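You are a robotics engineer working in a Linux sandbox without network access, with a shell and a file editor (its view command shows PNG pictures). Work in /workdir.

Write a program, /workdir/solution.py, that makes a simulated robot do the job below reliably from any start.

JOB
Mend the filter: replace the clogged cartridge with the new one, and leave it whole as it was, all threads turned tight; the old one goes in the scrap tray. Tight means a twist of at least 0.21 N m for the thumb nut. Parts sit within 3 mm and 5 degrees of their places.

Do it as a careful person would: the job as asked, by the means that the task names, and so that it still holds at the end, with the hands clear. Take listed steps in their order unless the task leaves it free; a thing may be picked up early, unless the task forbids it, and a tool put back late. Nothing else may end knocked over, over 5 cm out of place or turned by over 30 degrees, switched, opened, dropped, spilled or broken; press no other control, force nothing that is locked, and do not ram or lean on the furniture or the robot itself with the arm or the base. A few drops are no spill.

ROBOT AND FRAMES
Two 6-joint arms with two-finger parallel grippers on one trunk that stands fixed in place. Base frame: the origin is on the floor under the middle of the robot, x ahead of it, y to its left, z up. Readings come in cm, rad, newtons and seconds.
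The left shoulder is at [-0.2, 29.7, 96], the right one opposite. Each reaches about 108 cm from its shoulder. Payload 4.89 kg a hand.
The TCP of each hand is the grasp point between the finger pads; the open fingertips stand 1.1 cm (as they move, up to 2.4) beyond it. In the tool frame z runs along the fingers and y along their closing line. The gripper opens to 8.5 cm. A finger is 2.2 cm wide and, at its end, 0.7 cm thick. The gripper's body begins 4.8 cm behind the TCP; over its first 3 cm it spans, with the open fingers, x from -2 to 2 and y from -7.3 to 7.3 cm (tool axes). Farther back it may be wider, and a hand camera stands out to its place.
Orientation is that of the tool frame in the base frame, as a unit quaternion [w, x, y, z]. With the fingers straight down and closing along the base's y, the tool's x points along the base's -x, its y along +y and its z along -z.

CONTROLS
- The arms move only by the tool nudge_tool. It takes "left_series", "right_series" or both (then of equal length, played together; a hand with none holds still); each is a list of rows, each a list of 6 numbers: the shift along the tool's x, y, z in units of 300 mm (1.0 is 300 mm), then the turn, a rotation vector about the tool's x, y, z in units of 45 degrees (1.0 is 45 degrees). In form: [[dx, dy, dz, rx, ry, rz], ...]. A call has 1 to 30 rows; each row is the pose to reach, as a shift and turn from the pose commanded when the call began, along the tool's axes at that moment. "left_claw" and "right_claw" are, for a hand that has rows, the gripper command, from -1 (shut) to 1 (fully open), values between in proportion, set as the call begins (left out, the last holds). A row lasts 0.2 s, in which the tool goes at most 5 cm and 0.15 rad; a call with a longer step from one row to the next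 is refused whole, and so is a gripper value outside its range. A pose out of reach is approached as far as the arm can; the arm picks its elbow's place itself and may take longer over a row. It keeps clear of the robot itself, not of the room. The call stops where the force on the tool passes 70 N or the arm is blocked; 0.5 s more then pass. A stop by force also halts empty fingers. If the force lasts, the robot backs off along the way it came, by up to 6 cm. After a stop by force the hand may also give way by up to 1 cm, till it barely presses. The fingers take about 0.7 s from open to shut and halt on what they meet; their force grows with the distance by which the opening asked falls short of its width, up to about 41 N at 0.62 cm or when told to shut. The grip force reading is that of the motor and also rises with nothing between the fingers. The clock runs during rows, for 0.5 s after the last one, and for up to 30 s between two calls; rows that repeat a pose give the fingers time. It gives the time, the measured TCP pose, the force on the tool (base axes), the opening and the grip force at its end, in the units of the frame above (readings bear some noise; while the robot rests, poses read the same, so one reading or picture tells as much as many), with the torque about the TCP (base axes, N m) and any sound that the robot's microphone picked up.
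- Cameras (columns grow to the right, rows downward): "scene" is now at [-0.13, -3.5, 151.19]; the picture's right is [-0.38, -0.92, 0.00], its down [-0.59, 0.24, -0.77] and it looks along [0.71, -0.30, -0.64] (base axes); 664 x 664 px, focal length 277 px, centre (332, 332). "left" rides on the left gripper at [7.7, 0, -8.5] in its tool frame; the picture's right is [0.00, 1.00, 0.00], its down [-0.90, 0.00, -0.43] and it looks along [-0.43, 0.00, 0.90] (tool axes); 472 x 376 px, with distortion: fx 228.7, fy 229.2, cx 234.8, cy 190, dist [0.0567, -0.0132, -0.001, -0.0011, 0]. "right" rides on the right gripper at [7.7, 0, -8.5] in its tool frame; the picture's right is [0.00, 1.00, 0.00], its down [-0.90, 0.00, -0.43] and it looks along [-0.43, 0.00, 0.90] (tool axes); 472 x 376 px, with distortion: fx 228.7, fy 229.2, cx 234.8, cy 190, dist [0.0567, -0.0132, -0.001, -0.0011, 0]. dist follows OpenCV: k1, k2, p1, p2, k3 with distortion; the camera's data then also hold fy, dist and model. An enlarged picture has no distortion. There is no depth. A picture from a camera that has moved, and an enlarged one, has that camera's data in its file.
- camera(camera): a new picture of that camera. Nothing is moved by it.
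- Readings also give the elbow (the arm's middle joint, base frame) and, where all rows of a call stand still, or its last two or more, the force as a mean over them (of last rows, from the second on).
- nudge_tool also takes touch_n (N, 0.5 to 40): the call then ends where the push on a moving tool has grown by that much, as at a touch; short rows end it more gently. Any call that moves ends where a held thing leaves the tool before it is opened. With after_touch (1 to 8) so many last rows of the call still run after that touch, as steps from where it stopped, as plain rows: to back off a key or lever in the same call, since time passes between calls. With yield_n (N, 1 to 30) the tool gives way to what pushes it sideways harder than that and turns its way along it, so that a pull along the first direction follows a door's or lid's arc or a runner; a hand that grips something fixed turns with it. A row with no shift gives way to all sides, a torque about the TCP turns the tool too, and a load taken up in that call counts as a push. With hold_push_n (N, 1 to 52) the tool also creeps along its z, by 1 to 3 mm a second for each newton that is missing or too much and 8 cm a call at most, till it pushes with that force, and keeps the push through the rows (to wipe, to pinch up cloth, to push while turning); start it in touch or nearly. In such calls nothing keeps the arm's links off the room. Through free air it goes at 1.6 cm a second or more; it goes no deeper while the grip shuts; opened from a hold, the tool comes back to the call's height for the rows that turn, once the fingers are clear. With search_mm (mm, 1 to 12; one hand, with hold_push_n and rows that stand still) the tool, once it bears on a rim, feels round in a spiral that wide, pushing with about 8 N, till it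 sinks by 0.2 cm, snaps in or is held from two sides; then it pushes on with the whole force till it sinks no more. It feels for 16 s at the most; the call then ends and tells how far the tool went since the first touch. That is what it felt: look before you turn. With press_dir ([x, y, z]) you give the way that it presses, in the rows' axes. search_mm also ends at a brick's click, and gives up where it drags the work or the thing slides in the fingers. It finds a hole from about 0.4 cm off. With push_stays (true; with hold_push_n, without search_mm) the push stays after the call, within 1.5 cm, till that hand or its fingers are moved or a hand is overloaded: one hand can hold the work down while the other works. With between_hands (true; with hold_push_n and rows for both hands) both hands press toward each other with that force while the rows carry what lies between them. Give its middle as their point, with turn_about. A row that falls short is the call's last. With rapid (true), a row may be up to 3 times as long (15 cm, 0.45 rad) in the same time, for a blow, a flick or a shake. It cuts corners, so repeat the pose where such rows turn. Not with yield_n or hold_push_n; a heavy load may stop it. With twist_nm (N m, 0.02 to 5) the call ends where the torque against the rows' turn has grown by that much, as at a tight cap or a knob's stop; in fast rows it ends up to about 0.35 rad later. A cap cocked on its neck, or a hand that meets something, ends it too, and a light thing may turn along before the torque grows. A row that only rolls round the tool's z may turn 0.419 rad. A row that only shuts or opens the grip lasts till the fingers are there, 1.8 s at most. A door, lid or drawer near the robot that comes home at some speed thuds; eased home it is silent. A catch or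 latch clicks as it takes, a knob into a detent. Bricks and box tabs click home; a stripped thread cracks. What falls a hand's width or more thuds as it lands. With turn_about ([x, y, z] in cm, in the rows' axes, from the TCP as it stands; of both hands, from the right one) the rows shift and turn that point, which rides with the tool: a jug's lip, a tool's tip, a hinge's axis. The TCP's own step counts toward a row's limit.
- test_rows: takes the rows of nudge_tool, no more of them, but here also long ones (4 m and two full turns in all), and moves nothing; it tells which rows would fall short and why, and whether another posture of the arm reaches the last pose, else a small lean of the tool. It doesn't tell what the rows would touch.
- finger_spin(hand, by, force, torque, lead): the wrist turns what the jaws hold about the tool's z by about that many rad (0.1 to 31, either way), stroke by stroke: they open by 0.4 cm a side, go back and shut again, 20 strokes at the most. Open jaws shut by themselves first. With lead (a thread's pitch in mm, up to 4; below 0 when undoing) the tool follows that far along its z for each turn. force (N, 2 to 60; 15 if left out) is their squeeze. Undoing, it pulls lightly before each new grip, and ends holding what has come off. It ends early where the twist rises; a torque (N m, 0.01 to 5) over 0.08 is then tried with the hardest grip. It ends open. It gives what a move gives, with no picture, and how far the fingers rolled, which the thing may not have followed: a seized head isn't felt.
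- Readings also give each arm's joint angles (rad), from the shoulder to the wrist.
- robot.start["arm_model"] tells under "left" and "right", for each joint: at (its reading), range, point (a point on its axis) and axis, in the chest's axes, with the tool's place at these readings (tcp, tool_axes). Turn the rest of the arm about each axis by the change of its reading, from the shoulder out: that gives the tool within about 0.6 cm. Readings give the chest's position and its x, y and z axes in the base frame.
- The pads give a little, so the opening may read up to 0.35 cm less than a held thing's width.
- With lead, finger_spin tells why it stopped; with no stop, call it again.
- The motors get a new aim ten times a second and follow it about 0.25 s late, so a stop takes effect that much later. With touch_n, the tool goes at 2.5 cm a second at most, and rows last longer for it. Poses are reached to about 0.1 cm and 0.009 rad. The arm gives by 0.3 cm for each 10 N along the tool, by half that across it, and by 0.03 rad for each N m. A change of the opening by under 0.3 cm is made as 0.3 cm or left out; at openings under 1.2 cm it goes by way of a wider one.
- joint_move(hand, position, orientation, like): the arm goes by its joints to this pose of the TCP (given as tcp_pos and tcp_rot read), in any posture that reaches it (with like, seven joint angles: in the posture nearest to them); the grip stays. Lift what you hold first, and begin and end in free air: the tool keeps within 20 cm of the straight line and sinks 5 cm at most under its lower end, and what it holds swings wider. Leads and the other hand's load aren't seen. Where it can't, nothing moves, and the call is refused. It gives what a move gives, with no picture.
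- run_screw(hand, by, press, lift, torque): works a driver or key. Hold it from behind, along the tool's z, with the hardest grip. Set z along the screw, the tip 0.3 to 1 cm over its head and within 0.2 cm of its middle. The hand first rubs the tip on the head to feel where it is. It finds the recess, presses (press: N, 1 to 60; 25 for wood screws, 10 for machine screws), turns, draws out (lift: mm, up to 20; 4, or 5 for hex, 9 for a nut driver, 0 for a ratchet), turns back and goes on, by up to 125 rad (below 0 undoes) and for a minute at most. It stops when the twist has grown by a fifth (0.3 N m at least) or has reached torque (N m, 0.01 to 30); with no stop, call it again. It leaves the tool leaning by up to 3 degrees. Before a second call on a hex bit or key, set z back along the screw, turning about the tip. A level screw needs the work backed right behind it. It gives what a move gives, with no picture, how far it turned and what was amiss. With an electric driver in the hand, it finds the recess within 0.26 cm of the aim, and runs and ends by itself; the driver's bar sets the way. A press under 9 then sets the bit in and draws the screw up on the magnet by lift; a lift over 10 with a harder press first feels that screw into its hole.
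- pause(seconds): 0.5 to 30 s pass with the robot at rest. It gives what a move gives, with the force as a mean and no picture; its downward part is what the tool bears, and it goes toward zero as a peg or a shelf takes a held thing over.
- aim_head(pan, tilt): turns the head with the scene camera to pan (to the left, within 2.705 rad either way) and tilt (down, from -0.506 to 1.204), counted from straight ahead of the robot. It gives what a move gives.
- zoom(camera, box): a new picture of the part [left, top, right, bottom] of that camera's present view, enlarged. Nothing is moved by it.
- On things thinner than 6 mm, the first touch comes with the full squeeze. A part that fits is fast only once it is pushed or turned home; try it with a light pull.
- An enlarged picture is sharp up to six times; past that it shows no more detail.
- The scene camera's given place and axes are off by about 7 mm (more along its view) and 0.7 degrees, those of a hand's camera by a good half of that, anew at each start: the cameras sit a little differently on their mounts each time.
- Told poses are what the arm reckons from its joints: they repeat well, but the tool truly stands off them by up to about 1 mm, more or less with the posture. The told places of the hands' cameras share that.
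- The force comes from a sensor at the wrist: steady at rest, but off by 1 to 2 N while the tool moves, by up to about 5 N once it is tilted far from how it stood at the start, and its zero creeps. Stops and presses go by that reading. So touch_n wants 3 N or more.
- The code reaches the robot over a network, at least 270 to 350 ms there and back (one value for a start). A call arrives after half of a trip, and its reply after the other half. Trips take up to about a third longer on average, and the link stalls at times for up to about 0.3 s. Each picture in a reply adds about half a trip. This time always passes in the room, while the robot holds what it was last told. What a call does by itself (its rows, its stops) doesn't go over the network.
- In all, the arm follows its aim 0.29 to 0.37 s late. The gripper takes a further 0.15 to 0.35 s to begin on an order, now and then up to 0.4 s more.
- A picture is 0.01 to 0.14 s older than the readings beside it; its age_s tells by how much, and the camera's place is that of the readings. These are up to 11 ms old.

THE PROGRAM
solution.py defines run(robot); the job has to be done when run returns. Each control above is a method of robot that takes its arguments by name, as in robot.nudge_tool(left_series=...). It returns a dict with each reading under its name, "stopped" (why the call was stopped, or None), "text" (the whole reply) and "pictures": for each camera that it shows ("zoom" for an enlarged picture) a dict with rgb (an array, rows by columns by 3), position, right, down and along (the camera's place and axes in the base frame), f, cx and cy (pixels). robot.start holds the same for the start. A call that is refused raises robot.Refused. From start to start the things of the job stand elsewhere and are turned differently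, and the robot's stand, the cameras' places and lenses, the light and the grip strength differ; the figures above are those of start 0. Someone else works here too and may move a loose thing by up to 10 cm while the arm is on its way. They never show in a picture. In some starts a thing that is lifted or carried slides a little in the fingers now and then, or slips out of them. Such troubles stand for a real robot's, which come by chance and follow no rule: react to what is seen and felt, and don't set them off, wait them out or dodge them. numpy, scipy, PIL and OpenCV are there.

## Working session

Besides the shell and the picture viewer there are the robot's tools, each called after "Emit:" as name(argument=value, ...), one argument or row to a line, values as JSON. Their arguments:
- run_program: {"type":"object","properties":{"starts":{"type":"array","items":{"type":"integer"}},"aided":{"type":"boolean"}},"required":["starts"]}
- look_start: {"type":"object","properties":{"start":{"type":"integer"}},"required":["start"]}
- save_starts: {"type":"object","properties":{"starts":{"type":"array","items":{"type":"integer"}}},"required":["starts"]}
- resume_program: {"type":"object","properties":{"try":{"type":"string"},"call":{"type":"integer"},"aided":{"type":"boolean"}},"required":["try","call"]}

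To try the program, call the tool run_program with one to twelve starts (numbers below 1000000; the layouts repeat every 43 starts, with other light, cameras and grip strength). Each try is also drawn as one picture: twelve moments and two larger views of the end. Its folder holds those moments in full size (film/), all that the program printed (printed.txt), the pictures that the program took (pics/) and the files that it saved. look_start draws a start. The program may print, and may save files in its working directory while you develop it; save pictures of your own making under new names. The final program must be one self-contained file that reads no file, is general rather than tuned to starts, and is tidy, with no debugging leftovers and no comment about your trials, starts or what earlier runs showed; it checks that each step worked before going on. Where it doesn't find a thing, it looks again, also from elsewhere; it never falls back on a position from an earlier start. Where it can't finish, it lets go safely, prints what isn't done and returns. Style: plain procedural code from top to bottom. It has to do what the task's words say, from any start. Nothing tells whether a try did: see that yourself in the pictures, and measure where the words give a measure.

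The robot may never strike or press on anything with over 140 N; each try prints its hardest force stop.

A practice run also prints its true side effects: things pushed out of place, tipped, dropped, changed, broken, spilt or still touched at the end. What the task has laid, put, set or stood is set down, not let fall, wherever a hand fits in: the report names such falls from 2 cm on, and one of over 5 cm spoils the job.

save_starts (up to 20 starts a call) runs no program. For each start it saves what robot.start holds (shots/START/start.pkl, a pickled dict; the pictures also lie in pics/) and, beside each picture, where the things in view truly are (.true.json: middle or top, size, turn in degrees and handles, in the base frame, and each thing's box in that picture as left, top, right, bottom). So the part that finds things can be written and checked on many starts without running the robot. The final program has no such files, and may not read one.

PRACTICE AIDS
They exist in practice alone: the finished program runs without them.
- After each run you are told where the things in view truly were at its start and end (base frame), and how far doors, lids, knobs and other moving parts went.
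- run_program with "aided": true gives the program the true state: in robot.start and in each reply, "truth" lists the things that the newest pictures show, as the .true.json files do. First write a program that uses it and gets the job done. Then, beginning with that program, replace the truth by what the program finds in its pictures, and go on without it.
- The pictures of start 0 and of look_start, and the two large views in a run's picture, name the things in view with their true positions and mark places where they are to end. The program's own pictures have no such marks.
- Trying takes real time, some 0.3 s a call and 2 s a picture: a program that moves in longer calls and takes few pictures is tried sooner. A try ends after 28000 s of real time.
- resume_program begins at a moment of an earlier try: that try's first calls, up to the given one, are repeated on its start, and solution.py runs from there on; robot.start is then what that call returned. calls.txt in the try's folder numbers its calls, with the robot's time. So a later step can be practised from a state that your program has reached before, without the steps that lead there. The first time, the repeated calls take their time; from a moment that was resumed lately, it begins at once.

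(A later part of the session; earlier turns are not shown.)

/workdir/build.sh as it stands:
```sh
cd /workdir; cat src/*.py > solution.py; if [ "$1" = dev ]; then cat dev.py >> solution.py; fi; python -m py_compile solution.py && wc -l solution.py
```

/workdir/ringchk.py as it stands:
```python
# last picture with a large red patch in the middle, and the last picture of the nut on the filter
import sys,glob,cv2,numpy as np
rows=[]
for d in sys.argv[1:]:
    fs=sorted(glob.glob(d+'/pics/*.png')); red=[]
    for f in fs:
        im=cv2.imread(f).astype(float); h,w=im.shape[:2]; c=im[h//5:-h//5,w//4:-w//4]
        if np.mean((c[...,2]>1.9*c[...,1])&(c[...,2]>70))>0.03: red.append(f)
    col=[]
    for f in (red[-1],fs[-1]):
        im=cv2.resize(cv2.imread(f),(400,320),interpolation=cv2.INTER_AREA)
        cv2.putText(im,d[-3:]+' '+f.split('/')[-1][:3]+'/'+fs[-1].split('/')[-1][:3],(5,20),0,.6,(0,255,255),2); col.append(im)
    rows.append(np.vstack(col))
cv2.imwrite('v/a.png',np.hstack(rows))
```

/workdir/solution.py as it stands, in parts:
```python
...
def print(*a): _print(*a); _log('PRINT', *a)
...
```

Emit:
run_program(
  starts=[251,225,227,240,260,261,262,263,264,265,266,267],
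  aided=true,
)

```text
start 251: the program ran to its end; ended at 720 s after 320 calls; force stops 0; side effects: none; picture: runs/042_start251/film.png
truly, at the start (base frame, cm): filter base middle [85.9, -24.1, 81.7], turned -120.0 degrees; new cartridge middle [77.2, -51.0, 76.3], turned -83.0 degrees; seal ring middle [85.9, -24.1, 85.3], turned -120.0 degrees; filter bowl middle [85.9, -24.1, 83.0], turned -120.0 degrees; thumb nut middle [85.9, -24.1, 89.0], turned -120.0 degrees; clogged cartridge middle [85.9, -24.1, 81.3], turned -120.0 degrees; scrap tray top [91.6, 15.8, 74.4], turned -114.0 degrees
truly, at the end (base frame, cm): filter base middle [85.8, -24.1, 81.7], turned -120.0 degrees; new cartridge middle [85.8, -24.1, 81.3], turned 75.0 degrees; seal ring middle [85.8, -24.1, 85.3], turned -121.0 degrees; filter bowl middle [85.8, -24.1, 83.0], turned -120.0 degrees; thumb nut middle [85.8, -24.1, 89.0], turned 171.0 degrees; clogged cartridge middle [92.0, 16.1, 77.7], turned -90.0 degrees; scrap tray top [91.6, 15.8, 74.4], turned -114.0 degrees; cartridge board middle [89.1, -46.2, 75.0], turned -91.0 degrees
The thumb nut is tight at 0.32 N m.
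The filter is mended.

start 225: the program ran to its end; ended at 675 s after 305 calls; force stops 0; side effects: none; picture: runs/042_start225/film.png
truly, at the start (base frame, cm): filter base middle [83.1, -18.2, 81.7], turned -124.0 degrees; new cartridge middle [84.3, -49.2, 78.5], turned 57.0 degrees; seal ring middle [83.1, -18.2, 85.3], turned -124.0 degrees; filter bowl middle [83.1, -18.2, 83.0], turned -124.0 degrees; thumb nut middle [83.1, -18.2, 89.0], turned -124.0 degrees; clogged cartridge middle [83.1, -18.2, 81.3], turned -124.0 degrees; scrap tray top [83.2, 16.0, 74.4], turned -92.0 degrees; cartridge board middle [80.6, -52.1, 75.0], turned -71.0 degrees; scrap tray middle [83.2, 16.0, 75.7], turned -92.0 degrees
truly, at the end (base frame, cm): filter base middle [83.1, -18.2, 81.7], turned -124.0 degrees; new cartridge middle [83.1, -18.2, 81.3], turned 72.0 degrees; seal ring middle [83.1, -18.2, 85.3], turned -136.0 degrees; filter bowl middle [83.1, -18.2, 83.0], turned -139.0 degrees; thumb nut middle [83.1, -18.2, 89.0], turned 162.0 degrees; clogged cartridge middle [83.6, 16.1, 77.7], turned -109.0 degrees; scrap tray top [83.2, 16.0, 74.4], turned -92.0 degrees; cartridge board middle [80.6, -52.1, 75.0], turned -71.0 degrees; spares carton middle [107.8, -17.8, 118.5], turned -94.0 degrees
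The thumb nut is tight at 0.27 N m.
The filter is mended.

start 227: the program ran to its end; ended at 674 s after 300 calls; force stops 0; side effects: none; picture: runs/042_start227/film.png
truly, at the start (base frame, cm): filter base middle [82.6, -12.4, 81.7], turned -132.0 degrees; new cartridge middle [84.9, -48.6, 78.5], turned -70.0 degrees; seal ring middle [82.6, -12.4, 85.3], turned -132.0 degrees; filter bowl middle [82.6, -12.4, 83.0], turned -132.0 degrees; thumb nut middle [82.6, -12.4, 89.0], turned -132.0 degrees; clogged cartridge middle [82.6, -12.4, 81.3], turned -132.0 degrees; scrap tray top [91.0, 14.5, 74.4], turned -73.0 degrees
truly, at the end (base frame, cm): filter base middle [82.6, -12.4, 81.7], turned -132.0 degrees; new cartridge middle [82.6, -12.4, 81.3], turned -55.0 degrees; filter bowl middle [82.6, -12.4, 83.0], turned -146.0 degrees; thumb nut middle [82.6, -12.4, 89.0], turned 153.0 degrees; clogged cartridge middle [91.4, 14.5, 77.7], turned -132.0 degrees; scrap tray top [91.0, 14.5, 74.4], turned -73.0 degrees; cartridge board middle [82.3, -45.5, 75.0], turned -88.0 degrees; spares carton middle [107.8, -17.8, 118.5], turned -94.0 degrees
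The thumb nut is tight at 0.29 N m.
The filter is mended.

start 240: the program ran to its end; ended at 668 s after 307 calls; force stops 0; side effects: none; picture: runs/042_start240/film.png
truly, at the start (base frame, cm): filter base middle [88.2, -34.3, 81.7], turned -39.0 degrees; new cartridge middle [83.8, -57.5, 77.8], turned 141.0 degrees; seal ring middle [88.2, -34.3, 85.3], turned -39.0 degrees; filter bowl middle [88.2, -34.3, 83.0], turned -39.0 degrees; thumb nut middle [88.2, -34.3, 89.0], turned -39.0 degrees; clogged cartridge middle [88.2, -34.3, 81.3], turned -39.0 degrees; scrap tray top [89.1, 10.9, 74.4], turned -63.0 degrees
truly, at the end (base frame, cm): filter base middle [88.2, -34.3, 81.7], turned -39.0 degrees; new cartridge middle [88.2, -34.3, 81.3], turned 171.0 degrees; seal ring middle [88.2, -34.3, 85.3], turned -39.0 degrees; filter bowl middle [88.2, -34.3, 83.0], turned -39.0 degrees; thumb nut middle [88.2, -34.3, 89.0], turned -96.0 degrees; clogged cartridge middle [89.3, 11.1, 77.7], turned -8.0 degrees; scrap tray top [89.1, 10.9, 74.4], turned -63.0 degrees; cartridge board middle [90.7, -50.8, 75.0], turned -101.0 degrees
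The thumb nut is tight at 0.27 N m.
The filter is mended.

start 260: the program ran to its end; ended at 681 s after 309 calls; force stops 0; side effects: none; picture: runs/042_start260/film.png
truly, at the start (base frame, cm): filter base middle [84.0, -30.3, 81.7], turned -104.0 degrees; new cartridge middle [82.5, -63.8, 76.3], turned 20.0 degrees; seal ring middle [84.0, -30.3, 85.3], turned -104.0 degrees; filter bowl middle [84.0, -30.3, 83.0], turned -104.0 degrees; thumb nut middle [84.0, -30.3, 89.0], turned -104.0 degrees; clogged cartridge middle [84.0, -30.3, 81.3], turned -104.0 degrees; scrap tray top [85.9, 3.7, 74.4], turned -112.0 degrees; scrap tray middle [85.9, 3.7, 75.7], turned -112.0 degrees
truly, at the end (base frame, cm): filter base middle [84.0, -30.3, 81.7], turned -104.0 degrees; new cartridge middle [84.0, -30.3, 81.3], turned -165.0 degrees; seal ring middle [84.0, -30.2, 85.3], turned -89.0 degrees; filter bowl middle [84.0, -30.3, 83.0], turned -105.0 degrees; thumb nut middle [84.0, -30.3, 89.0], turned -170.0 degrees; clogged cartridge middle [86.1, 3.7, 77.7], turned -89.0 degrees; scrap tray top [85.9, 3.7, 74.4], turned -112.0 degrees; cartridge board middle [82.1, -53.4, 75.0], turned -79.0 degrees
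The thumb nut is tight at 0.34 N m.
The filter is mended.

start 261: the program ran to its end; ended at 685 s after 304 calls; force stops 0; side effects: none; picture: runs/042_start261/film.png
truly, at the start (base frame, cm): filter base middle [85.7, -26.2, 81.7], turned -94.0 degrees; new cartridge middle [86.7, -52.4, 77.8], turned 111.0 degrees; seal ring middle [85.7, -26.2, 85.3], turned -94.0 degrees; filter bowl middle [85.7, -26.2, 83.0], turned -94.0 degrees; thumb nut middle [85.7, -26.2, 89.0], turned -94.0 degrees; clogged cartridge middle [85.7, -26.2, 81.3], turned -94.0 degrees; scrap tray top [85.8, 10.6, 74.4], turned -63.0 degrees
truly, at the end (base frame, cm): filter base middle [85.7, -26.2, 81.7], turned -94.0 degrees; new cartridge middle [85.7, -26.2, 81.3], turned 170.0 degrees; seal ring middle [85.7, -26.2, 85.3], turned -94.0 degrees; filter bowl middle [85.7, -26.2, 83.0], turned -94.0 degrees; thumb nut middle [85.7, -26.2, 89.0], turned -161.0 degrees; clogged cartridge middle [86.1, 10.5, 77.7], turned -63.0 degrees; scrap tray top [85.8, 10.6, 74.4], turned -63.0 degrees; cartridge board middle [82.4, -43.3, 75.0], turned -114.0 degrees
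The thumb nut is tight at 0.33 N m.
The filter is mended.

start 262: the program ran to its end; ended at 682 s after 304 calls; force stops 0; side effects: none; picture: runs/042_start262/film.png
truly, at the start (base frame, cm): filter base middle [83.4, -18.2, 81.7], turned -102.0 degrees; new cartridge middle [83.1, -48.1, 78.5], turned -111.0 degrees; seal ring middle [83.4, -18.2, 85.3], turned -102.0 degrees; filter bowl middle [83.4, -18.2, 83.0], turned -102.0 degrees; thumb nut middle [83.4, -18.2, 89.0], turned -102.0 degrees; clogged cartridge middle [83.4, -18.2, 81.3], turned -102.0 degrees; scrap tray top [81.4, 11.1, 74.4], turned -88.0 degrees; cartridge board middle [87.2, -44.7, 75.0], turned -113.0 degrees; scrap tray middle [81.4, 11.1, 75.7], turned -88.0 degrees
truly, at the end (base frame, cm): filter base middle [83.4, -18.2, 81.7], turned -102.0 degrees; new cartridge middle [83.5, -18.2, 81.3], turned -96.0 degrees; seal ring middle [83.4, -18.2, 85.3], turned -117.0 degrees; filter bowl middle [83.4, -18.1, 83.0], turned -118.0 degrees; thumb nut middle [83.4, -18.2, 89.0], turned -178.0 degrees; clogged cartridge middle [81.6, 11.0, 77.7], turned -87.0 degrees; scrap tray top [81.4, 11.1, 74.4], turned -88.0 degrees; cartridge board middle [87.2, -44.7, 75.0], turned -113.0 degrees; spares carton middle [107.8, -17.8, 118.5], turned -94.0 degrees
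The thumb nut is tight at 0.31 N m.
The filter is mended.

start 263: the program ran to its end; ended at 767 s after 340 calls; force stops 0; side effects: none; picture: runs/042_start263/film.png
truly, at the start (base frame, cm): filter base middle [82.6, -16.4, 81.7], turned -126.0 degrees; new cartridge middle [82.4, -44.4, 78.5], turned -107.0 degrees; seal ring middle [82.6, -16.4, 85.3], turned -126.0 degrees; filter bowl middle [82.6, -16.4, 83.0], turned -126.0 degrees; thumb nut middle [82.6, -16.4, 89.0], turned -126.0 degrees; clogged cartridge middle [82.6, -16.4, 81.3], turned -126.0 degrees; scrap tray top [82.8, 11.1, 74.4], turned -116.0 degrees; cartridge board middle [79.1, -48.7, 75.0], turned -97.0 degrees
truly, at the end (base frame, cm): filter base middle [82.6, -16.4, 81.7], turned -126.0 degrees; new cartridge middle [82.7, -16.5, 81.3], turned -92.0 degrees; seal ring middle [82.6, -16.4, 85.3], turned -141.0 degrees; filter bowl middle [82.6, -16.5, 83.0], turned -141.0 degrees; thumb nut middle [82.6, -16.4, 89.0], turned 4.0 degrees; clogged cartridge middle [83.1, 11.0, 77.7], turned -107.0 degrees; scrap tray top [82.8, 11.1, 74.4], turned -116.0 degrees; cartridge board middle [79.1, -48.7, 75.0], turned -97.0 degrees; spares carton middle [107.8, -17.8, 118.5], turned -94.0 degrees
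Trouble: the thumb nut slipped out of the fingers; trying again.
The thumb nut is tight at 0.27 N m.
The filter is mended.

start 264: the program ran to its end; ended at 751 s after 347 calls; force stops 0; side effects: none; picture: runs/042_start264/film.png
truly, at the start (base frame, cm): filter base middle [71.8, -13.3, 81.7], turned -57.0 degrees; new cartridge middle [79.6, -52.8, 76.3], turned -92.0 degrees; filter bowl middle [71.8, -13.3, 83.0], turned -57.0 degrees; thumb nut middle [71.8, -13.3, 89.0], turned -57.0 degrees; clogged cartridge middle [71.8, -13.3, 81.3], turned -57.0 degrees; scrap tray top [73.1, 9.8, 74.4], turned -86.0 degrees; cartridge board middle [68.9, -49.4, 75.0], turned -94.0 degrees; scrap tray middle [73.1, 9.8, 75.7], turned -86.0 degrees; spares carton middle [97.8, -17.8, 118.5], turned -94.0 degrees
truly, at the end (base frame, cm): filter base middle [71.8, -13.4, 81.7], turned -57.0 degrees; new cartridge middle [71.8, -13.4, 81.3], turned 75.0 degrees; filter bowl middle [71.7, -13.4, 83.0], turned -73.0 degrees; thumb nut middle [71.8, -13.4, 89.0], turned -152.0 degrees; clogged cartridge middle [73.3, 9.7, 77.7], turned -42.0 degrees; scrap tray top [73.1, 9.8, 74.4], turned -86.0 degrees; spares carton middle [97.8, -17.8, 118.5], turned -94.0 degrees; cartridge board middle [68.9, -49.4, 75.0], turned -94.0 degrees
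Trouble: the seal ring is no longer where it was; trying again.
The thumb nut is tight at 0.33 N m.
The filter is mended.

start 265: the program ran to its end; ended at 765 s after 359 calls; force stops 0; side effects: none; picture: runs/042_start265/film.png
truly, at the start (base frame, cm): filter base middle [86.5, -15.7, 81.7], turned -72.0 degrees; new cartridge middle [79.0, -50.8, 76.3], turned -95.0 degrees; seal ring middle [86.5, -15.7, 85.3], turned -72.0 degrees; filter bowl middle [86.5, -15.7, 83.0], turned -72.0 degrees; thumb nut middle [86.5, -15.7, 89.0], turned -72.0 degrees; clogged cartridge middle [86.5, -15.7, 81.3], turned -72.0 degrees; scrap tray top [91.5, 11.2, 74.4], turned -103.0 degrees
truly, at the end (base frame, cm): filter base middle [86.5, -15.7, 81.7], turned -72.0 degrees; new cartridge middle [86.6, -15.7, 81.3], turned -132.0 degrees; seal ring middle [86.5, -15.7, 85.3], turned -87.0 degrees; filter bowl middle [86.5, -15.7, 83.0], turned -84.0 degrees; thumb nut middle [86.5, -15.7, 89.0], turned -177.0 degrees; clogged cartridge middle [92.1, 11.5, 77.7], turned -52.0 degrees; scrap tray top [91.5, 11.2, 74.4], turned -103.0 degrees; spares carton middle [112.8, -22.8, 118.5], turned -94.0 degrees
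Trouble: the new cartridge is no longer where it was; trying again.
Trouble: the new cartridge slipped out of the fingers; trying again.
The thumb nut is tight at 0.36 N m.
The filter is mended.

start 266: the program ran to its end; ended at 706 s after 321 calls; force stops 0; side effects: none; picture: runs/042_start266/film.png
truly, at the start (base frame, cm): filter base middle [77.9, -27.3, 81.7], turned -142.0 degrees; new cartridge middle [68.1, -44.0, 76.3], turned 109.0 degrees; seal ring middle [77.9, -27.3, 85.3], turned -142.0 degrees; filter bowl middle [77.9, -27.3, 83.0], turned -142.0 degrees; thumb nut middle [77.9, -27.3, 89.0], turned -142.0 degrees; clogged cartridge middle [77.9, -27.3, 81.3], turned -142.0 degrees; scrap tray top [79.3, 16.6, 74.4], turned -71.0 degrees; scrap tray middle [79.3, 16.6, 75.7], turned -71.0 degrees
truly, at the end (base frame, cm): filter base middle [77.9, -27.3, 81.7], turned -142.0 degrees; new cartridge middle [77.8, -27.3, 81.3], turned 105.0 degrees; seal ring middle [77.8, -27.4, 85.3], turned -141.0 degrees; filter bowl middle [77.9, -27.3, 83.0], turned -141.0 degrees; thumb nut middle [77.9, -27.3, 89.0], turned 142.0 degrees; clogged cartridge middle [79.6, 16.6, 77.7], turned -111.0 degrees; scrap tray top [79.3, 16.6, 74.4], turned -71.0 degrees; cartridge board middle [79.0, -43.3, 75.0], turned -81.0 degrees
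The thumb nut is tight at 0.29 N m.
The filter is mended.

start 267: the program ran to its end; ended at 717 s after 315 calls; force stops 0; side effects: none; picture: runs/042_start267/film.png
truly, at the start (base frame, cm): filter base middle [77.1, -17.7, 81.7], turned -63.0 degrees; new cartridge middle [87.7, -42.4, 76.3], turned -26.0 degrees; seal ring middle [77.1, -17.7, 85.3], turned -63.0 degrees; filter bowl middle [77.1, -17.7, 83.0], turned -63.0 degrees; thumb nut middle [77.1, -17.7, 89.0], turned -63.0 degrees; clogged cartridge middle [77.1, -17.7, 81.3], turned -63.0 degrees; scrap tray top [83.5, 14.5, 74.4], turned -82.0 degrees; scrap tray middle [83.5, 14.5, 75.7], turned -82.0 degrees
truly, at the end (base frame, cm): filter base middle [77.1, -17.7, 81.7], turned -63.0 degrees; new cartridge middle [77.1, -17.7, 81.3], turned 45.0 degrees; seal ring middle [77.0, -17.7, 85.3], turned -77.0 degrees; filter bowl middle [77.1, -17.7, 83.0], turned -77.0 degrees; thumb nut middle [77.1, -17.7, 89.0], turned -137.0 degrees; clogged cartridge middle [83.8, 14.5, 77.7], turned -48.0 degrees; scrap tray top [83.5, 14.5, 74.4], turned -82.0 degrees; spares carton middle [102.8, -17.8, 118.5], turned -94.0 degrees
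The thumb nut is tight at 0.30 N m.
The filter is mended.
```

```bash
cd /workdir && python - <<'E'
import glob,re,numpy as np
for d in sorted(glob.glob('runs/042_start*')):
    L=[l.split() for l in open(d+'/log.txt') if ' TW ' in l]
    k=next(i for i,l in enumerate(L) if l[2]=='0.04'); S=L[k:]
    nut=np.degrees(np.unwrap(np.radians([float(l[5]) for l in L[k-1:]]))); nut-=nut[0]
    print(d[5:],'stops',len(S),'| T/nut',' '.join('%d/%d'%(100*float(l[3]),-n) for l,n in zip(S,nut[1:])))
E
sh build.sh; grep -c DEV solution.py; python lint.py | head -1; cp solution.py solution_043.py; md5sum solution.py
```

```text
042_start225 stops 8 | T/nut 11/3 15/5 15/7 22/9 25/11 28/13 27/14 30/14
042_start227 stops 10 | T/nut 11/0 12/2 13/4 14/6 16/8 20/10 23/11 28/13 32/14 37/16
042_start240 stops 7 | T/nut 15/2 17/4 20/6 24/8 27/11 31/13 37/15
042_start251 stops 11 | T/nut 11/0 10/3 13/5 17/7 18/9 21/11 22/13 25/14 31/16 37/18 41/20
042_start260 stops 3 | T/nut 35/1 41/3 43/5
042_start261 stops 12 | T/nut 9/2 13/4 13/6 15/8 17/11 17/13 18/15 24/17 28/19 35/21 46/23 46/25
042_start262 stops 9 | T/nut 19/1 13/3 23/6 14/8 18/10 26/12 37/14 32/16 42/18
042_start263 stops 12 | T/nut 7/-2 9/0 10/3 10/5 16/8 14/10 17/12 23/14 19/16 25/18 36/20 31/21
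042_start264 stops 13 | T/nut 2/0 5/0 9/1 14/4 13/6 18/8 22/10 21/12 21/13 25/15 36/17 35/18 43/20
042_start265 stops 12 | T/nut 8/1 12/3 14/6 16/8 18/10 19/13 18/15 28/17 26/19 38/21 39/22 41/23
042_start266 stops 10 | T/nut 7/2 8/4 12/6 13/9 15/11 20/13 22/15 28/17 30/19 34/21
042_start267 stops 7 | T/nut 19/-1 21/2 17/3 26/5 32/7 40/9 35/11
1748 solution.py
0
undefined set()
cb7e0335cef626a7bc7eb28a27dae23d  solution.py
```

Emit:
run_program(
  starts=[268,269,270,271,272,273,274,275,276,277,278,279],
  aided=false,
)

```text
start 268: the program ran to its end; ended at 707 s after 319 calls; force stops 0; side effects: none; picture: runs/043_start268/film.png
truly, at the start (base frame, cm): filter base middle [83.1, -18.2, 81.7], turned -124.0 degrees; new cartridge middle [84.3, -49.2, 78.5], turned 57.0 degrees; filter bowl middle [83.1, -18.2, 83.0], turned -124.0 degrees; thumb nut middle [83.1, -18.2, 89.0], turned -124.0 degrees; clogged cartridge middle [83.1, -18.2, 81.3], turned -124.0 degrees; scrap tray top [83.2, 16.0, 74.4], turned -92.0 degrees
truly, at the end (base frame, cm): filter base middle [83.1, -18.2, 81.7], turned -125.0 degrees; new cartridge middle [83.1, -18.2, 81.3], turned 72.0 degrees; filter bowl middle [83.1, -18.2, 83.0], turned -106.0 degrees; thumb nut middle [83.1, -18.2, 89.0], turned 165.0 degrees; clogged cartridge middle [83.5, 15.9, 77.7], turned -110.0 degrees; scrap tray top [83.2, 16.0, 74.4], turned -92.0 degrees; cartridge board middle [80.6, -52.1, 75.0], turned -71.0 degrees; spares carton middle [107.8, -17.8, 118.5], turned -94.0 degrees
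Trouble: the bowl slipped out of the fingers; trying again.
The thumb nut is tight at 0.30 N m.
The filter is mended.

start 269: the program ran to its end; ended at 772 s after 356 calls; force stops 0; side effects: none; picture: runs/043_start269/film.png
truly, at the start (base frame, cm): filter base middle [77.6, -26.5, 81.7], turned -99.0 degrees; new cartridge middle [79.2, -46.8, 76.3], turned 173.0 degrees; filter bowl middle [77.6, -26.5, 83.0], turned -99.0 degrees; thumb nut middle [77.6, -26.5, 89.0], turned -99.0 degrees; clogged cartridge middle [77.6, -26.5, 81.3], turned -99.0 degrees; scrap tray top [82.2, 1.5, 74.4], turned -74.0 degrees
truly, at the end (base frame, cm): filter base middle [77.5, -26.5, 81.7], turned -99.0 degrees; new cartridge middle [77.5, -26.5, 81.3], turned -105.0 degrees; filter bowl middle [77.5, -26.5, 83.0], turned -155.0 degrees; thumb nut middle [77.5, -26.5, 89.0], turned -163.0 degrees; clogged cartridge middle [82.4, 1.4, 77.7], turned -85.0 degrees; scrap tray top [82.2, 1.5, 74.4], turned -74.0 degrees; cartridge board middle [79.8, -57.7, 75.0], turned -88.0 degrees; spares carton middle [102.8, -27.8, 118.5], turned -94.0 degrees
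Trouble: the bowl slipped out of the fingers; trying again.
The thumb nut is tight at 0.32 N m.
The filter is mended.

start 270: the program ran to its end; ended at 706 s after 306 calls; force stops 0; side effects: none; picture: runs/043_start270/film.png
truly, at the start (base frame, cm): filter base middle [82.6, -12.4, 81.7], turned -132.0 degrees; new cartridge middle [84.9, -48.6, 78.5], turned -70.0 degrees; seal ring middle [82.6, -12.4, 85.3], turned -132.0 degrees; filter bowl middle [82.6, -12.4, 83.0], turned -132.0 degrees; thumb nut middle [82.6, -12.4, 89.0], turned -132.0 degrees; clogged cartridge middle [82.6, -12.4, 81.3], turned -132.0 degrees; scrap tray top [91.0, 14.5, 74.4], turned -73.0 degrees; cartridge board middle [82.3, -45.5, 75.0], turned -88.0 degrees
truly, at the end (base frame, cm): filter base middle [82.6, -12.5, 81.7], turned -132.0 degrees; new cartridge middle [82.6, -12.4, 81.3], turned -51.0 degrees; seal ring middle [82.5, -12.5, 85.3], turned -146.0 degrees; filter bowl middle [82.5, -12.5, 83.0], turned -147.0 degrees; thumb nut middle [82.6, -12.5, 89.0], turned -179.0 degrees; clogged cartridge middle [91.5, 14.7, 77.7], turned -114.0 degrees; scrap tray top [91.0, 14.5, 74.4], turned -73.0 degrees; cartridge board middle [82.3, -45.5, 75.0], turned -88.0 degrees; spares carton middle [107.8, -17.8, 118.5], turned -94.0 degrees
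Trouble: the thumb nut slipped out of the fingers; trying again.
The thumb nut is tight at 0.40 N m.
The filter is mended.

start 271: the program ran to its end; ended at 678 s after 315 calls; force stops 0; side effects: none; picture: runs/043_start271/film.png
truly, at the start (base frame, cm): filter base middle [83.7, -28.1, 81.7], turned -80.0 degrees; new cartridge middle [86.3, -50.0, 77.8], turned 30.0 degrees; seal ring middle [83.7, -28.1, 85.3], turned -80.0 degrees; filter bowl middle [83.7, -28.1, 83.0], turned -80.0 degrees; thumb nut middle [83.7, -28.1, 89.0], turned -80.0 degrees; clogged cartridge middle [83.7, -28.1, 81.3], turned -80.0 degrees; scrap tray top [86.1, 0.3, 74.4], turned -74.0 degrees; scrap tray middle [86.1, 0.3, 75.7], turned -74.0 degrees
truly, at the end (base frame, cm): filter base middle [83.7, -28.1, 81.7], turned -80.0 degrees; new cartridge middle [83.7, -28.1, 81.3], turned 76.0 degrees; seal ring middle [83.7, -28.0, 85.3], turned -78.0 degrees; filter bowl middle [83.7, -28.1, 83.0], turned -75.0 degrees; thumb nut middle [83.7, -28.1, 89.0], turned -158.0 degrees; clogged cartridge middle [86.4, 0.3, 77.7], turned -50.0 degrees; scrap tray top [86.1, 0.3, 74.4], turned -74.0 degrees; cartridge board middle [81.7, -58.6, 75.0], turned -81.0 degrees; spares carton middle [107.8, -27.8, 118.5], turned -94.0 degrees
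The thumb nut is tight at 0.29 N m.
The filter is mended.

start 272: the program ran to its end; ended at 695 s after 314 calls; force stops 0; side effects: none; picture: runs/043_start272/film.png
truly, at the start (base frame, cm): filter base middle [81.9, -20.9, 81.7], turned -66.0 degrees; new cartridge middle [74.9, -55.6, 76.3], turned -49.0 degrees; filter bowl middle [81.9, -20.9, 83.0], turned -66.0 degrees; thumb nut middle [81.9, -20.9, 89.0], turned -66.0 degrees; clogged cartridge middle [81.9, -20.9, 81.3], turned -66.0 degrees; scrap tray top [83.3, 9.1, 74.4], turned -85.0 degrees; cartridge board middle [85.7, -47.4, 75.0], turned -101.0 degrees; scrap tray middle [83.3, 9.1, 75.7], turned -85.0 degrees
truly, at the end (base frame, cm): filter base middle [81.9, -20.8, 81.7], turned -66.0 degrees; new cartridge middle [81.9, -20.8, 81.3], turned -75.0 degrees; filter bowl middle [81.9, -20.8, 83.0], turned -66.0 degrees; thumb nut middle [81.9, -20.8, 89.0], turned -136.0 degrees; clogged cartridge middle [83.7, 9.1, 77.7], turned -37.0 degrees; scrap tray top [83.3, 9.1, 74.4], turned -85.0 degrees; cartridge board middle [85.7, -47.4, 75.0], turned -101.0 degrees
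The thumb nut is tight at 0.27 N m.
The filter is mended.

start 273: the program ran to its end; ended at 714 s after 321 calls; force stops 0; side effects: none; picture: runs/043_start273/film.png
truly, at the start (base frame, cm): filter base middle [72.6, -14.8, 81.7], turned -52.0 degrees; new cartridge middle [66.9, -59.4, 76.3], turned -7.0 degrees; filter bowl middle [72.6, -14.8, 83.0], turned -52.0 degrees; thumb nut middle [72.6, -14.8, 89.0], turned -52.0 degrees; clogged cartridge middle [72.6, -14.8, 81.3], turned -52.0 degrees; scrap tray top [74.8, 15.2, 74.4], turned -101.0 degrees; scrap tray middle [74.8, 15.2, 75.7], turned -101.0 degrees; cartridge board middle [71.2, -49.7, 75.0], turned -103.0 degrees; spares carton middle [97.8, -17.8, 118.5], turned -94.0 degrees
truly, at the end (base frame, cm): filter base middle [72.6, -14.8, 81.7], turned -52.0 degrees; new cartridge middle [72.6, -14.8, 81.3], turned -165.0 degrees; filter bowl middle [72.6, -14.8, 83.0], turned -67.0 degrees; thumb nut middle [72.6, -14.8, 89.0], turned -126.0 degrees; clogged cartridge middle [74.9, 15.1, 77.7], turned -38.0 degrees; scrap tray top [74.8, 15.2, 74.4], turned -101.0 degrees; cartridge board middle [71.2, -49.7, 75.0], turned -103.0 degrees; spares carton middle [97.8, -17.8, 118.5], turned -94.0 degrees
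The thumb nut is tight at 0.30 N m.
The filter is mended.

start 274: the program ran to its end; ended at 726 s after 317 calls; force stops 0; side effects: none; picture: runs/043_start274/film.png
truly, at the start (base frame, cm): filter base middle [82.4, -18.1, 81.7], turned -85.0 degrees; new cartridge middle [84.4, -36.4, 76.3], turned -180.0 degrees; seal ring middle [82.4, -18.1, 85.3], turned -85.0 degrees; filter bowl middle [82.4, -18.1, 83.0], turned -85.0 degrees; thumb nut middle [82.4, -18.1, 89.0], turned -85.0 degrees; clogged cartridge middle [82.4, -18.1, 81.3], turned -85.0 degrees; scrap tray top [85.0, 11.9, 74.4], turned -82.0 degrees
truly, at the end (base frame, cm): filter base middle [82.4, -18.1, 81.7], turned -85.0 degrees; new cartridge middle [82.4, -18.1, 81.3], turned -136.0 degrees; seal ring middle [82.4, -18.2, 85.3], turned -26.0 degrees; filter bowl middle [82.3, -18.1, 83.0], turned -101.0 degrees; thumb nut middle [82.4, -18.1, 89.0], turned -157.0 degrees; clogged cartridge middle [85.2, 11.9, 77.7], turned -71.0 degrees; scrap tray top [85.0, 11.9, 74.4], turned -82.0 degrees; cartridge board middle [83.4, -47.7, 75.0], turned -101.0 degrees; spares carton middle [107.8, -17.8, 118.5], turned -94.0 degrees
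The thumb nut is tight at 0.33 N m.
The filter is mended.

start 275: the program ran to its end; ended at 647 s after 297 calls; force stops 0; side effects: none; picture: runs/043_start275/film.png
truly, at the start (base frame, cm): filter base middle [83.6, -19.9, 81.7], turned -115.0 degrees; new cartridge middle [84.2, -56.0, 77.8], turned 106.0 degrees; filter bowl middle [83.6, -19.9, 83.0], turned -115.0 degrees; thumb nut middle [83.6, -19.9, 89.0], turned -115.0 degrees; clogged cartridge middle [83.6, -19.9, 81.3], turned -115.0 degrees; scrap tray top [82.2, 9.0, 74.4], turned -99.0 degrees; cartridge board middle [84.1, -48.0, 75.0], turned -103.0 degrees
truly, at the end (base frame, cm): filter base middle [83.5, -19.9, 81.7], turned -115.0 degrees; new cartridge middle [83.5, -19.9, 81.3], turned 135.0 degrees; filter bowl middle [83.6, -19.9, 83.0], turned -115.0 degrees; thumb nut middle [83.5, -19.9, 89.0], turned 170.0 degrees; clogged cartridge middle [81.4, 8.3, 77.7], turned -81.0 degrees; scrap tray top [82.2, 9.0, 74.4], turned -99.0 degrees; cartridge board middle [84.1, -47.9, 75.0], turned -102.0 degrees; spares carton middle [107.8, -22.8, 118.5], turned -94.0 degrees
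The thumb nut is tight at 0.29 N m.
The filter is mended.

start 276: the program ran to its end; ended at 664 s after 306 calls; force stops 0; side effects: none; picture: runs/043_start276/film.png
truly, at the start (base frame, cm): filter base middle [82.8, -9.5, 81.7], turned -124.0 degrees; new cartridge middle [86.7, -46.4, 78.5], turned 33.0 degrees; filter bowl middle [82.8, -9.5, 83.0], turned -124.0 degrees; thumb nut middle [82.8, -9.5, 89.0], turned -124.0 degrees; clogged cartridge middle [82.8, -9.5, 81.3], turned -124.0 degrees; scrap tray top [82.1, 9.7, 74.4], turned -99.0 degrees; scrap tray middle [82.1, 9.7, 75.7], turned -99.0 degrees
truly, at the end (base frame, cm): filter base middle [82.8, -9.5, 81.7], turned -124.0 degrees; new cartridge middle [82.8, -9.4, 81.3], turned 48.0 degrees; filter bowl middle [82.8, -9.5, 83.0], turned -135.0 degrees; thumb nut middle [82.8, -9.5, 89.0], turned 160.0 degrees; clogged cartridge middle [82.3, 9.7, 77.7], turned -108.0 degrees; scrap tray top [82.1, 9.7, 74.4], turned -99.0 degrees; spares carton middle [107.8, -17.8, 118.5], turned -94.0 degrees; cartridge board middle [82.0, -43.6, 75.0], turned -91.0 degrees
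The thumb nut is tight at 0.27 N m.
The filter is mended.

start 277: the program ran to its end; ended at 688 s after 323 calls; force stops 0; side effects: none; picture: runs/043_start277/film.png
truly, at the start (base frame, cm): filter base middle [84.4, -28.5, 81.7], turned -83.0 degrees; new cartridge middle [75.8, -55.3, 76.3], turned -115.0 degrees; seal ring middle [84.4, -28.5, 85.3], turned -83.0 degrees; filter bowl middle [84.4, -28.5, 83.0], turned -83.0 degrees; thumb nut middle [84.4, -28.5, 89.0], turned -83.0 degrees; clogged cartridge middle [84.4, -28.5, 81.3], turned -83.0 degrees; scrap tray top [82.0, -3.3, 74.4], turned -99.0 degrees; scrap tray middle [82.0, -3.3, 75.7], turned -99.0 degrees
truly, at the end (base frame, cm): filter base middle [84.3, -28.5, 81.7], turned -83.0 degrees; new cartridge middle [84.3, -28.5, 81.3], turned -30.0 degrees; seal ring middle [84.4, -28.6, 85.3], turned -83.0 degrees; filter bowl middle [84.3, -28.5, 83.0], turned -83.0 degrees; thumb nut middle [84.3, -28.5, 89.0], turned -148.0 degrees; clogged cartridge middle [82.2, -3.3, 77.7], turned -67.0 degrees; scrap tray top [82.0, -3.3, 74.4], turned -99.0 degrees; cartridge board middle [86.3, -56.3, 75.0], turned -108.0 degrees; spares carton middle [107.8, -27.8, 118.5], turned -94.0 degrees
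The thumb nut is tight at 0.32 N m.
The filter is mended.

start 278: the program ran to its end; ended at 835 s after 373 calls; force stops 0; side effects: none; picture: runs/043_start278/film.png
truly, at the start (base frame, cm): filter base middle [82.1, -28.9, 81.7], turned -88.0 degrees; new cartridge middle [84.0, -57.5, 78.5], turned 103.0 degrees; seal ring middle [82.1, -28.9, 85.3], turned -88.0 degrees; filter bowl middle [82.1, -28.9, 83.0], turned -88.0 degrees; thumb nut middle [82.1, -28.9, 89.0], turned -88.0 degrees; clogged cartridge middle [82.1, -28.9, 81.3], turned -88.0 degrees; scrap tray top [82.8, 6.1, 74.4], turned -113.0 degrees
truly, at the end (base frame, cm): filter base middle [82.1, -28.9, 81.7], turned -88.0 degrees; new cartridge middle [82.0, -28.8, 81.3], turned 165.0 degrees; filter bowl middle [82.0, -28.9, 83.0], turned -74.0 degrees; thumb nut middle [82.1, -28.9, 89.0], turned -155.0 degrees; clogged cartridge middle [82.9, 6.1, 77.7], turned -58.0 degrees; scrap tray top [82.8, 6.1, 74.4], turned -113.0 degrees; cartridge board middle [88.9, -58.5, 75.0], turned -91.0 degrees
Trouble: the new cartridge slipped out of the fingers; trying again.
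Trouble: the bowl slipped out of the fingers; trying again.
The thumb nut is tight at 0.28 N m.
The filter is mended.

start 279: the program ran to its end; ended at 679 s after 297 calls; force stops 0; side effects: none; picture: runs/043_start279/film.png
truly, at the start (base frame, cm): filter base middle [76.8, -20.8, 81.7], turned -62.0 degrees; new cartridge middle [81.6, -52.2, 78.5], turned 41.0 degrees; filter bowl middle [76.8, -20.8, 83.0], turned -62.0 degrees; thumb nut middle [76.8, -20.8, 89.0], turned -62.0 degrees; clogged cartridge middle [76.8, -20.8, 81.3], turned -62.0 degrees; scrap tray top [74.9, 0.4, 74.4], turned -82.0 degrees
truly, at the end (base frame, cm): filter base middle [76.8, -20.8, 81.7], turned -61.0 degrees; new cartridge middle [76.9, -20.9, 81.3], turned 71.0 degrees; filter bowl middle [76.8, -20.8, 83.0], turned -62.0 degrees; thumb nut middle [76.8, -20.8, 89.0], turned -136.0 degrees; clogged cartridge middle [75.1, 0.4, 77.7], turned -47.0 degrees; scrap tray top [74.9, 0.4, 74.4], turned -82.0 degrees; spares carton middle [102.8, -22.8, 118.5], turned -94.0 degrees; cartridge board middle [79.2, -56.3, 75.0], turned -107.0 degrees
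The thumb nut is tight at 0.29 N m.
The filter is mended.
```

```bash
cd /workdir && python ringchk.py runs/043_start* && python - <<'E'
from PIL import Image
import glob
im=Image.open('v/a.png'); w,h=im.size
out=Image.new('RGB',(w//3,h*3))
for i in range(3): out.paste(im.crop((i*w//3,0,(i+1)*w//3,h)),(0,i*h))
out.resize((1200,1440)).save('v/ring043.png')
fs=sorted(glob.glob('runs/043_start*/film.png'))
out=Image.new('RGB',(4*400,3*320))
for i,f in enumerate(fs):
    im=Image.open(f); out.paste(im.crop((709,600,1211,1000)).resize((400,320)),(i%4*400,i//4*320))
out.save('v/end043.png')
E
cmp solution.py runs/043_start279/solution.py && echo same; grep -n "#" solution.py | grep -v -- "-----" | cut -c1-150; grep -nE "truth|DEV|open\(|pickle|start [0-9]" solution.py
```

```text
same
12:# Every part is round. Its pose is the middle of its top face and its axis. Solids are (radius, lower z,
13:# upper z) and rims are (radius, z), with z counted from the top face. seat is the height of that face over
14:# the bench when the part is in the filter. A hold is (depth under the top face, width there); the first
15:# is the one for a hand that comes straight down on the part. A hollow (radius, upper z) is open below.
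37:# The bowl is clear but for its two blue ends.
40:# The bare base, with z counted from the bench.
55:# All that is known at the moment:
56:#   robot, reply     the robot and its last readings
57:#   camera, mount    the right hand's camera as told, and the measured error of its mount
58:#   shoulder         the right shoulder's place
59:#   bench            the bench's height; front is the x of its front edge and end the y of its right end
60:#   foot, base_yaw   where the filter stands and how it is turned
61:#   leaflet, tray, board    x, y and yaw of each
62:#   stack, nut_rise  the parts on the rod from the bottom up, and how far the nut stands over its seat
63:#   poses, places    the measured poses of loose parts, and where to begin looking for a part
64:#   held             how the held part lies in the tool frame
65:#   blocked_spots    spots on the bench where setting down has failed
66:#   tries, random    how often the present step has been tried, and a source of variety for its next try
```

View /workdir/v/ring043.png

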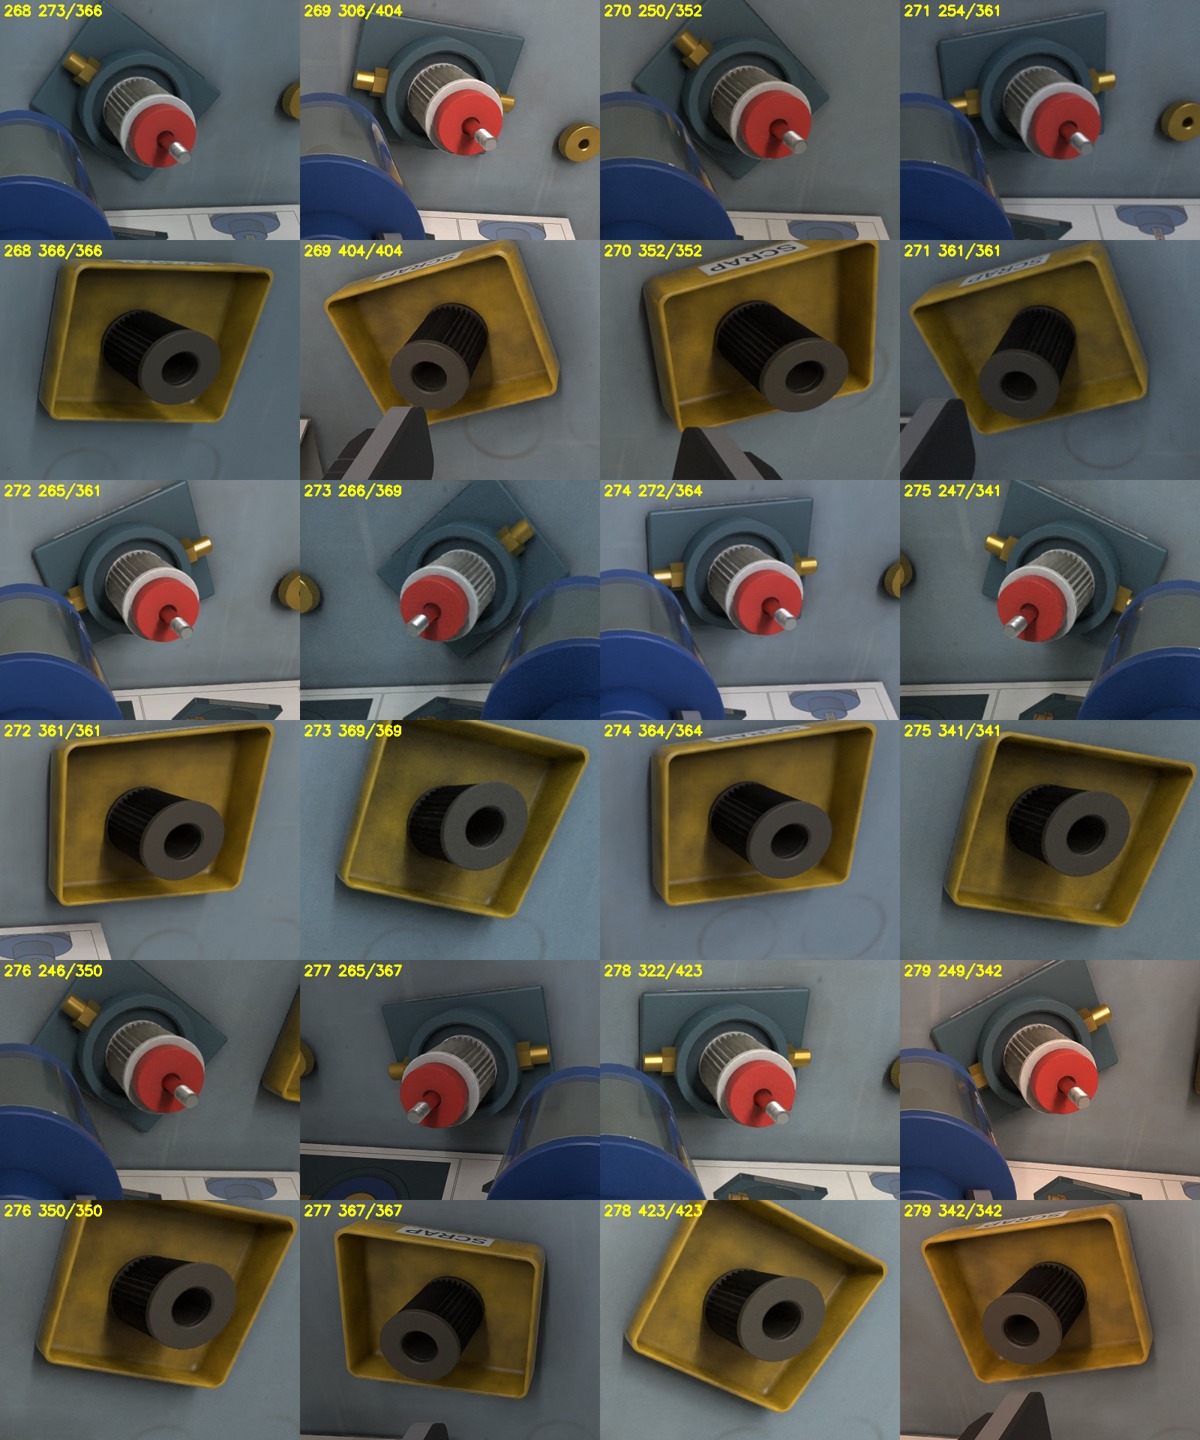

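View /workdir/v/end043.png

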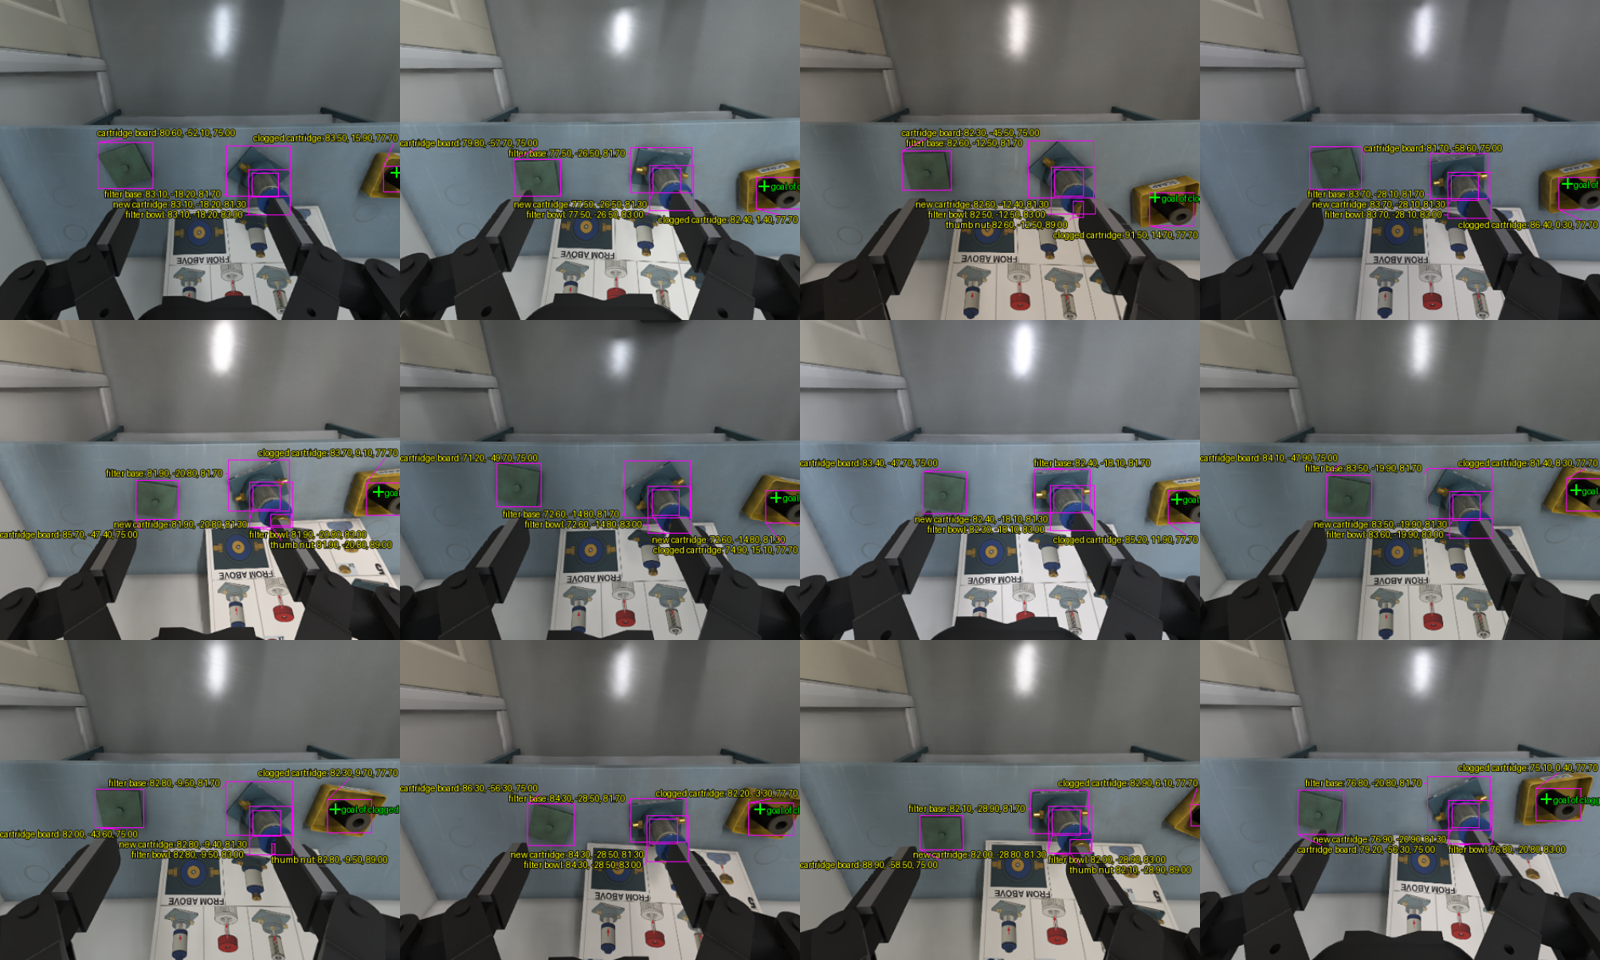

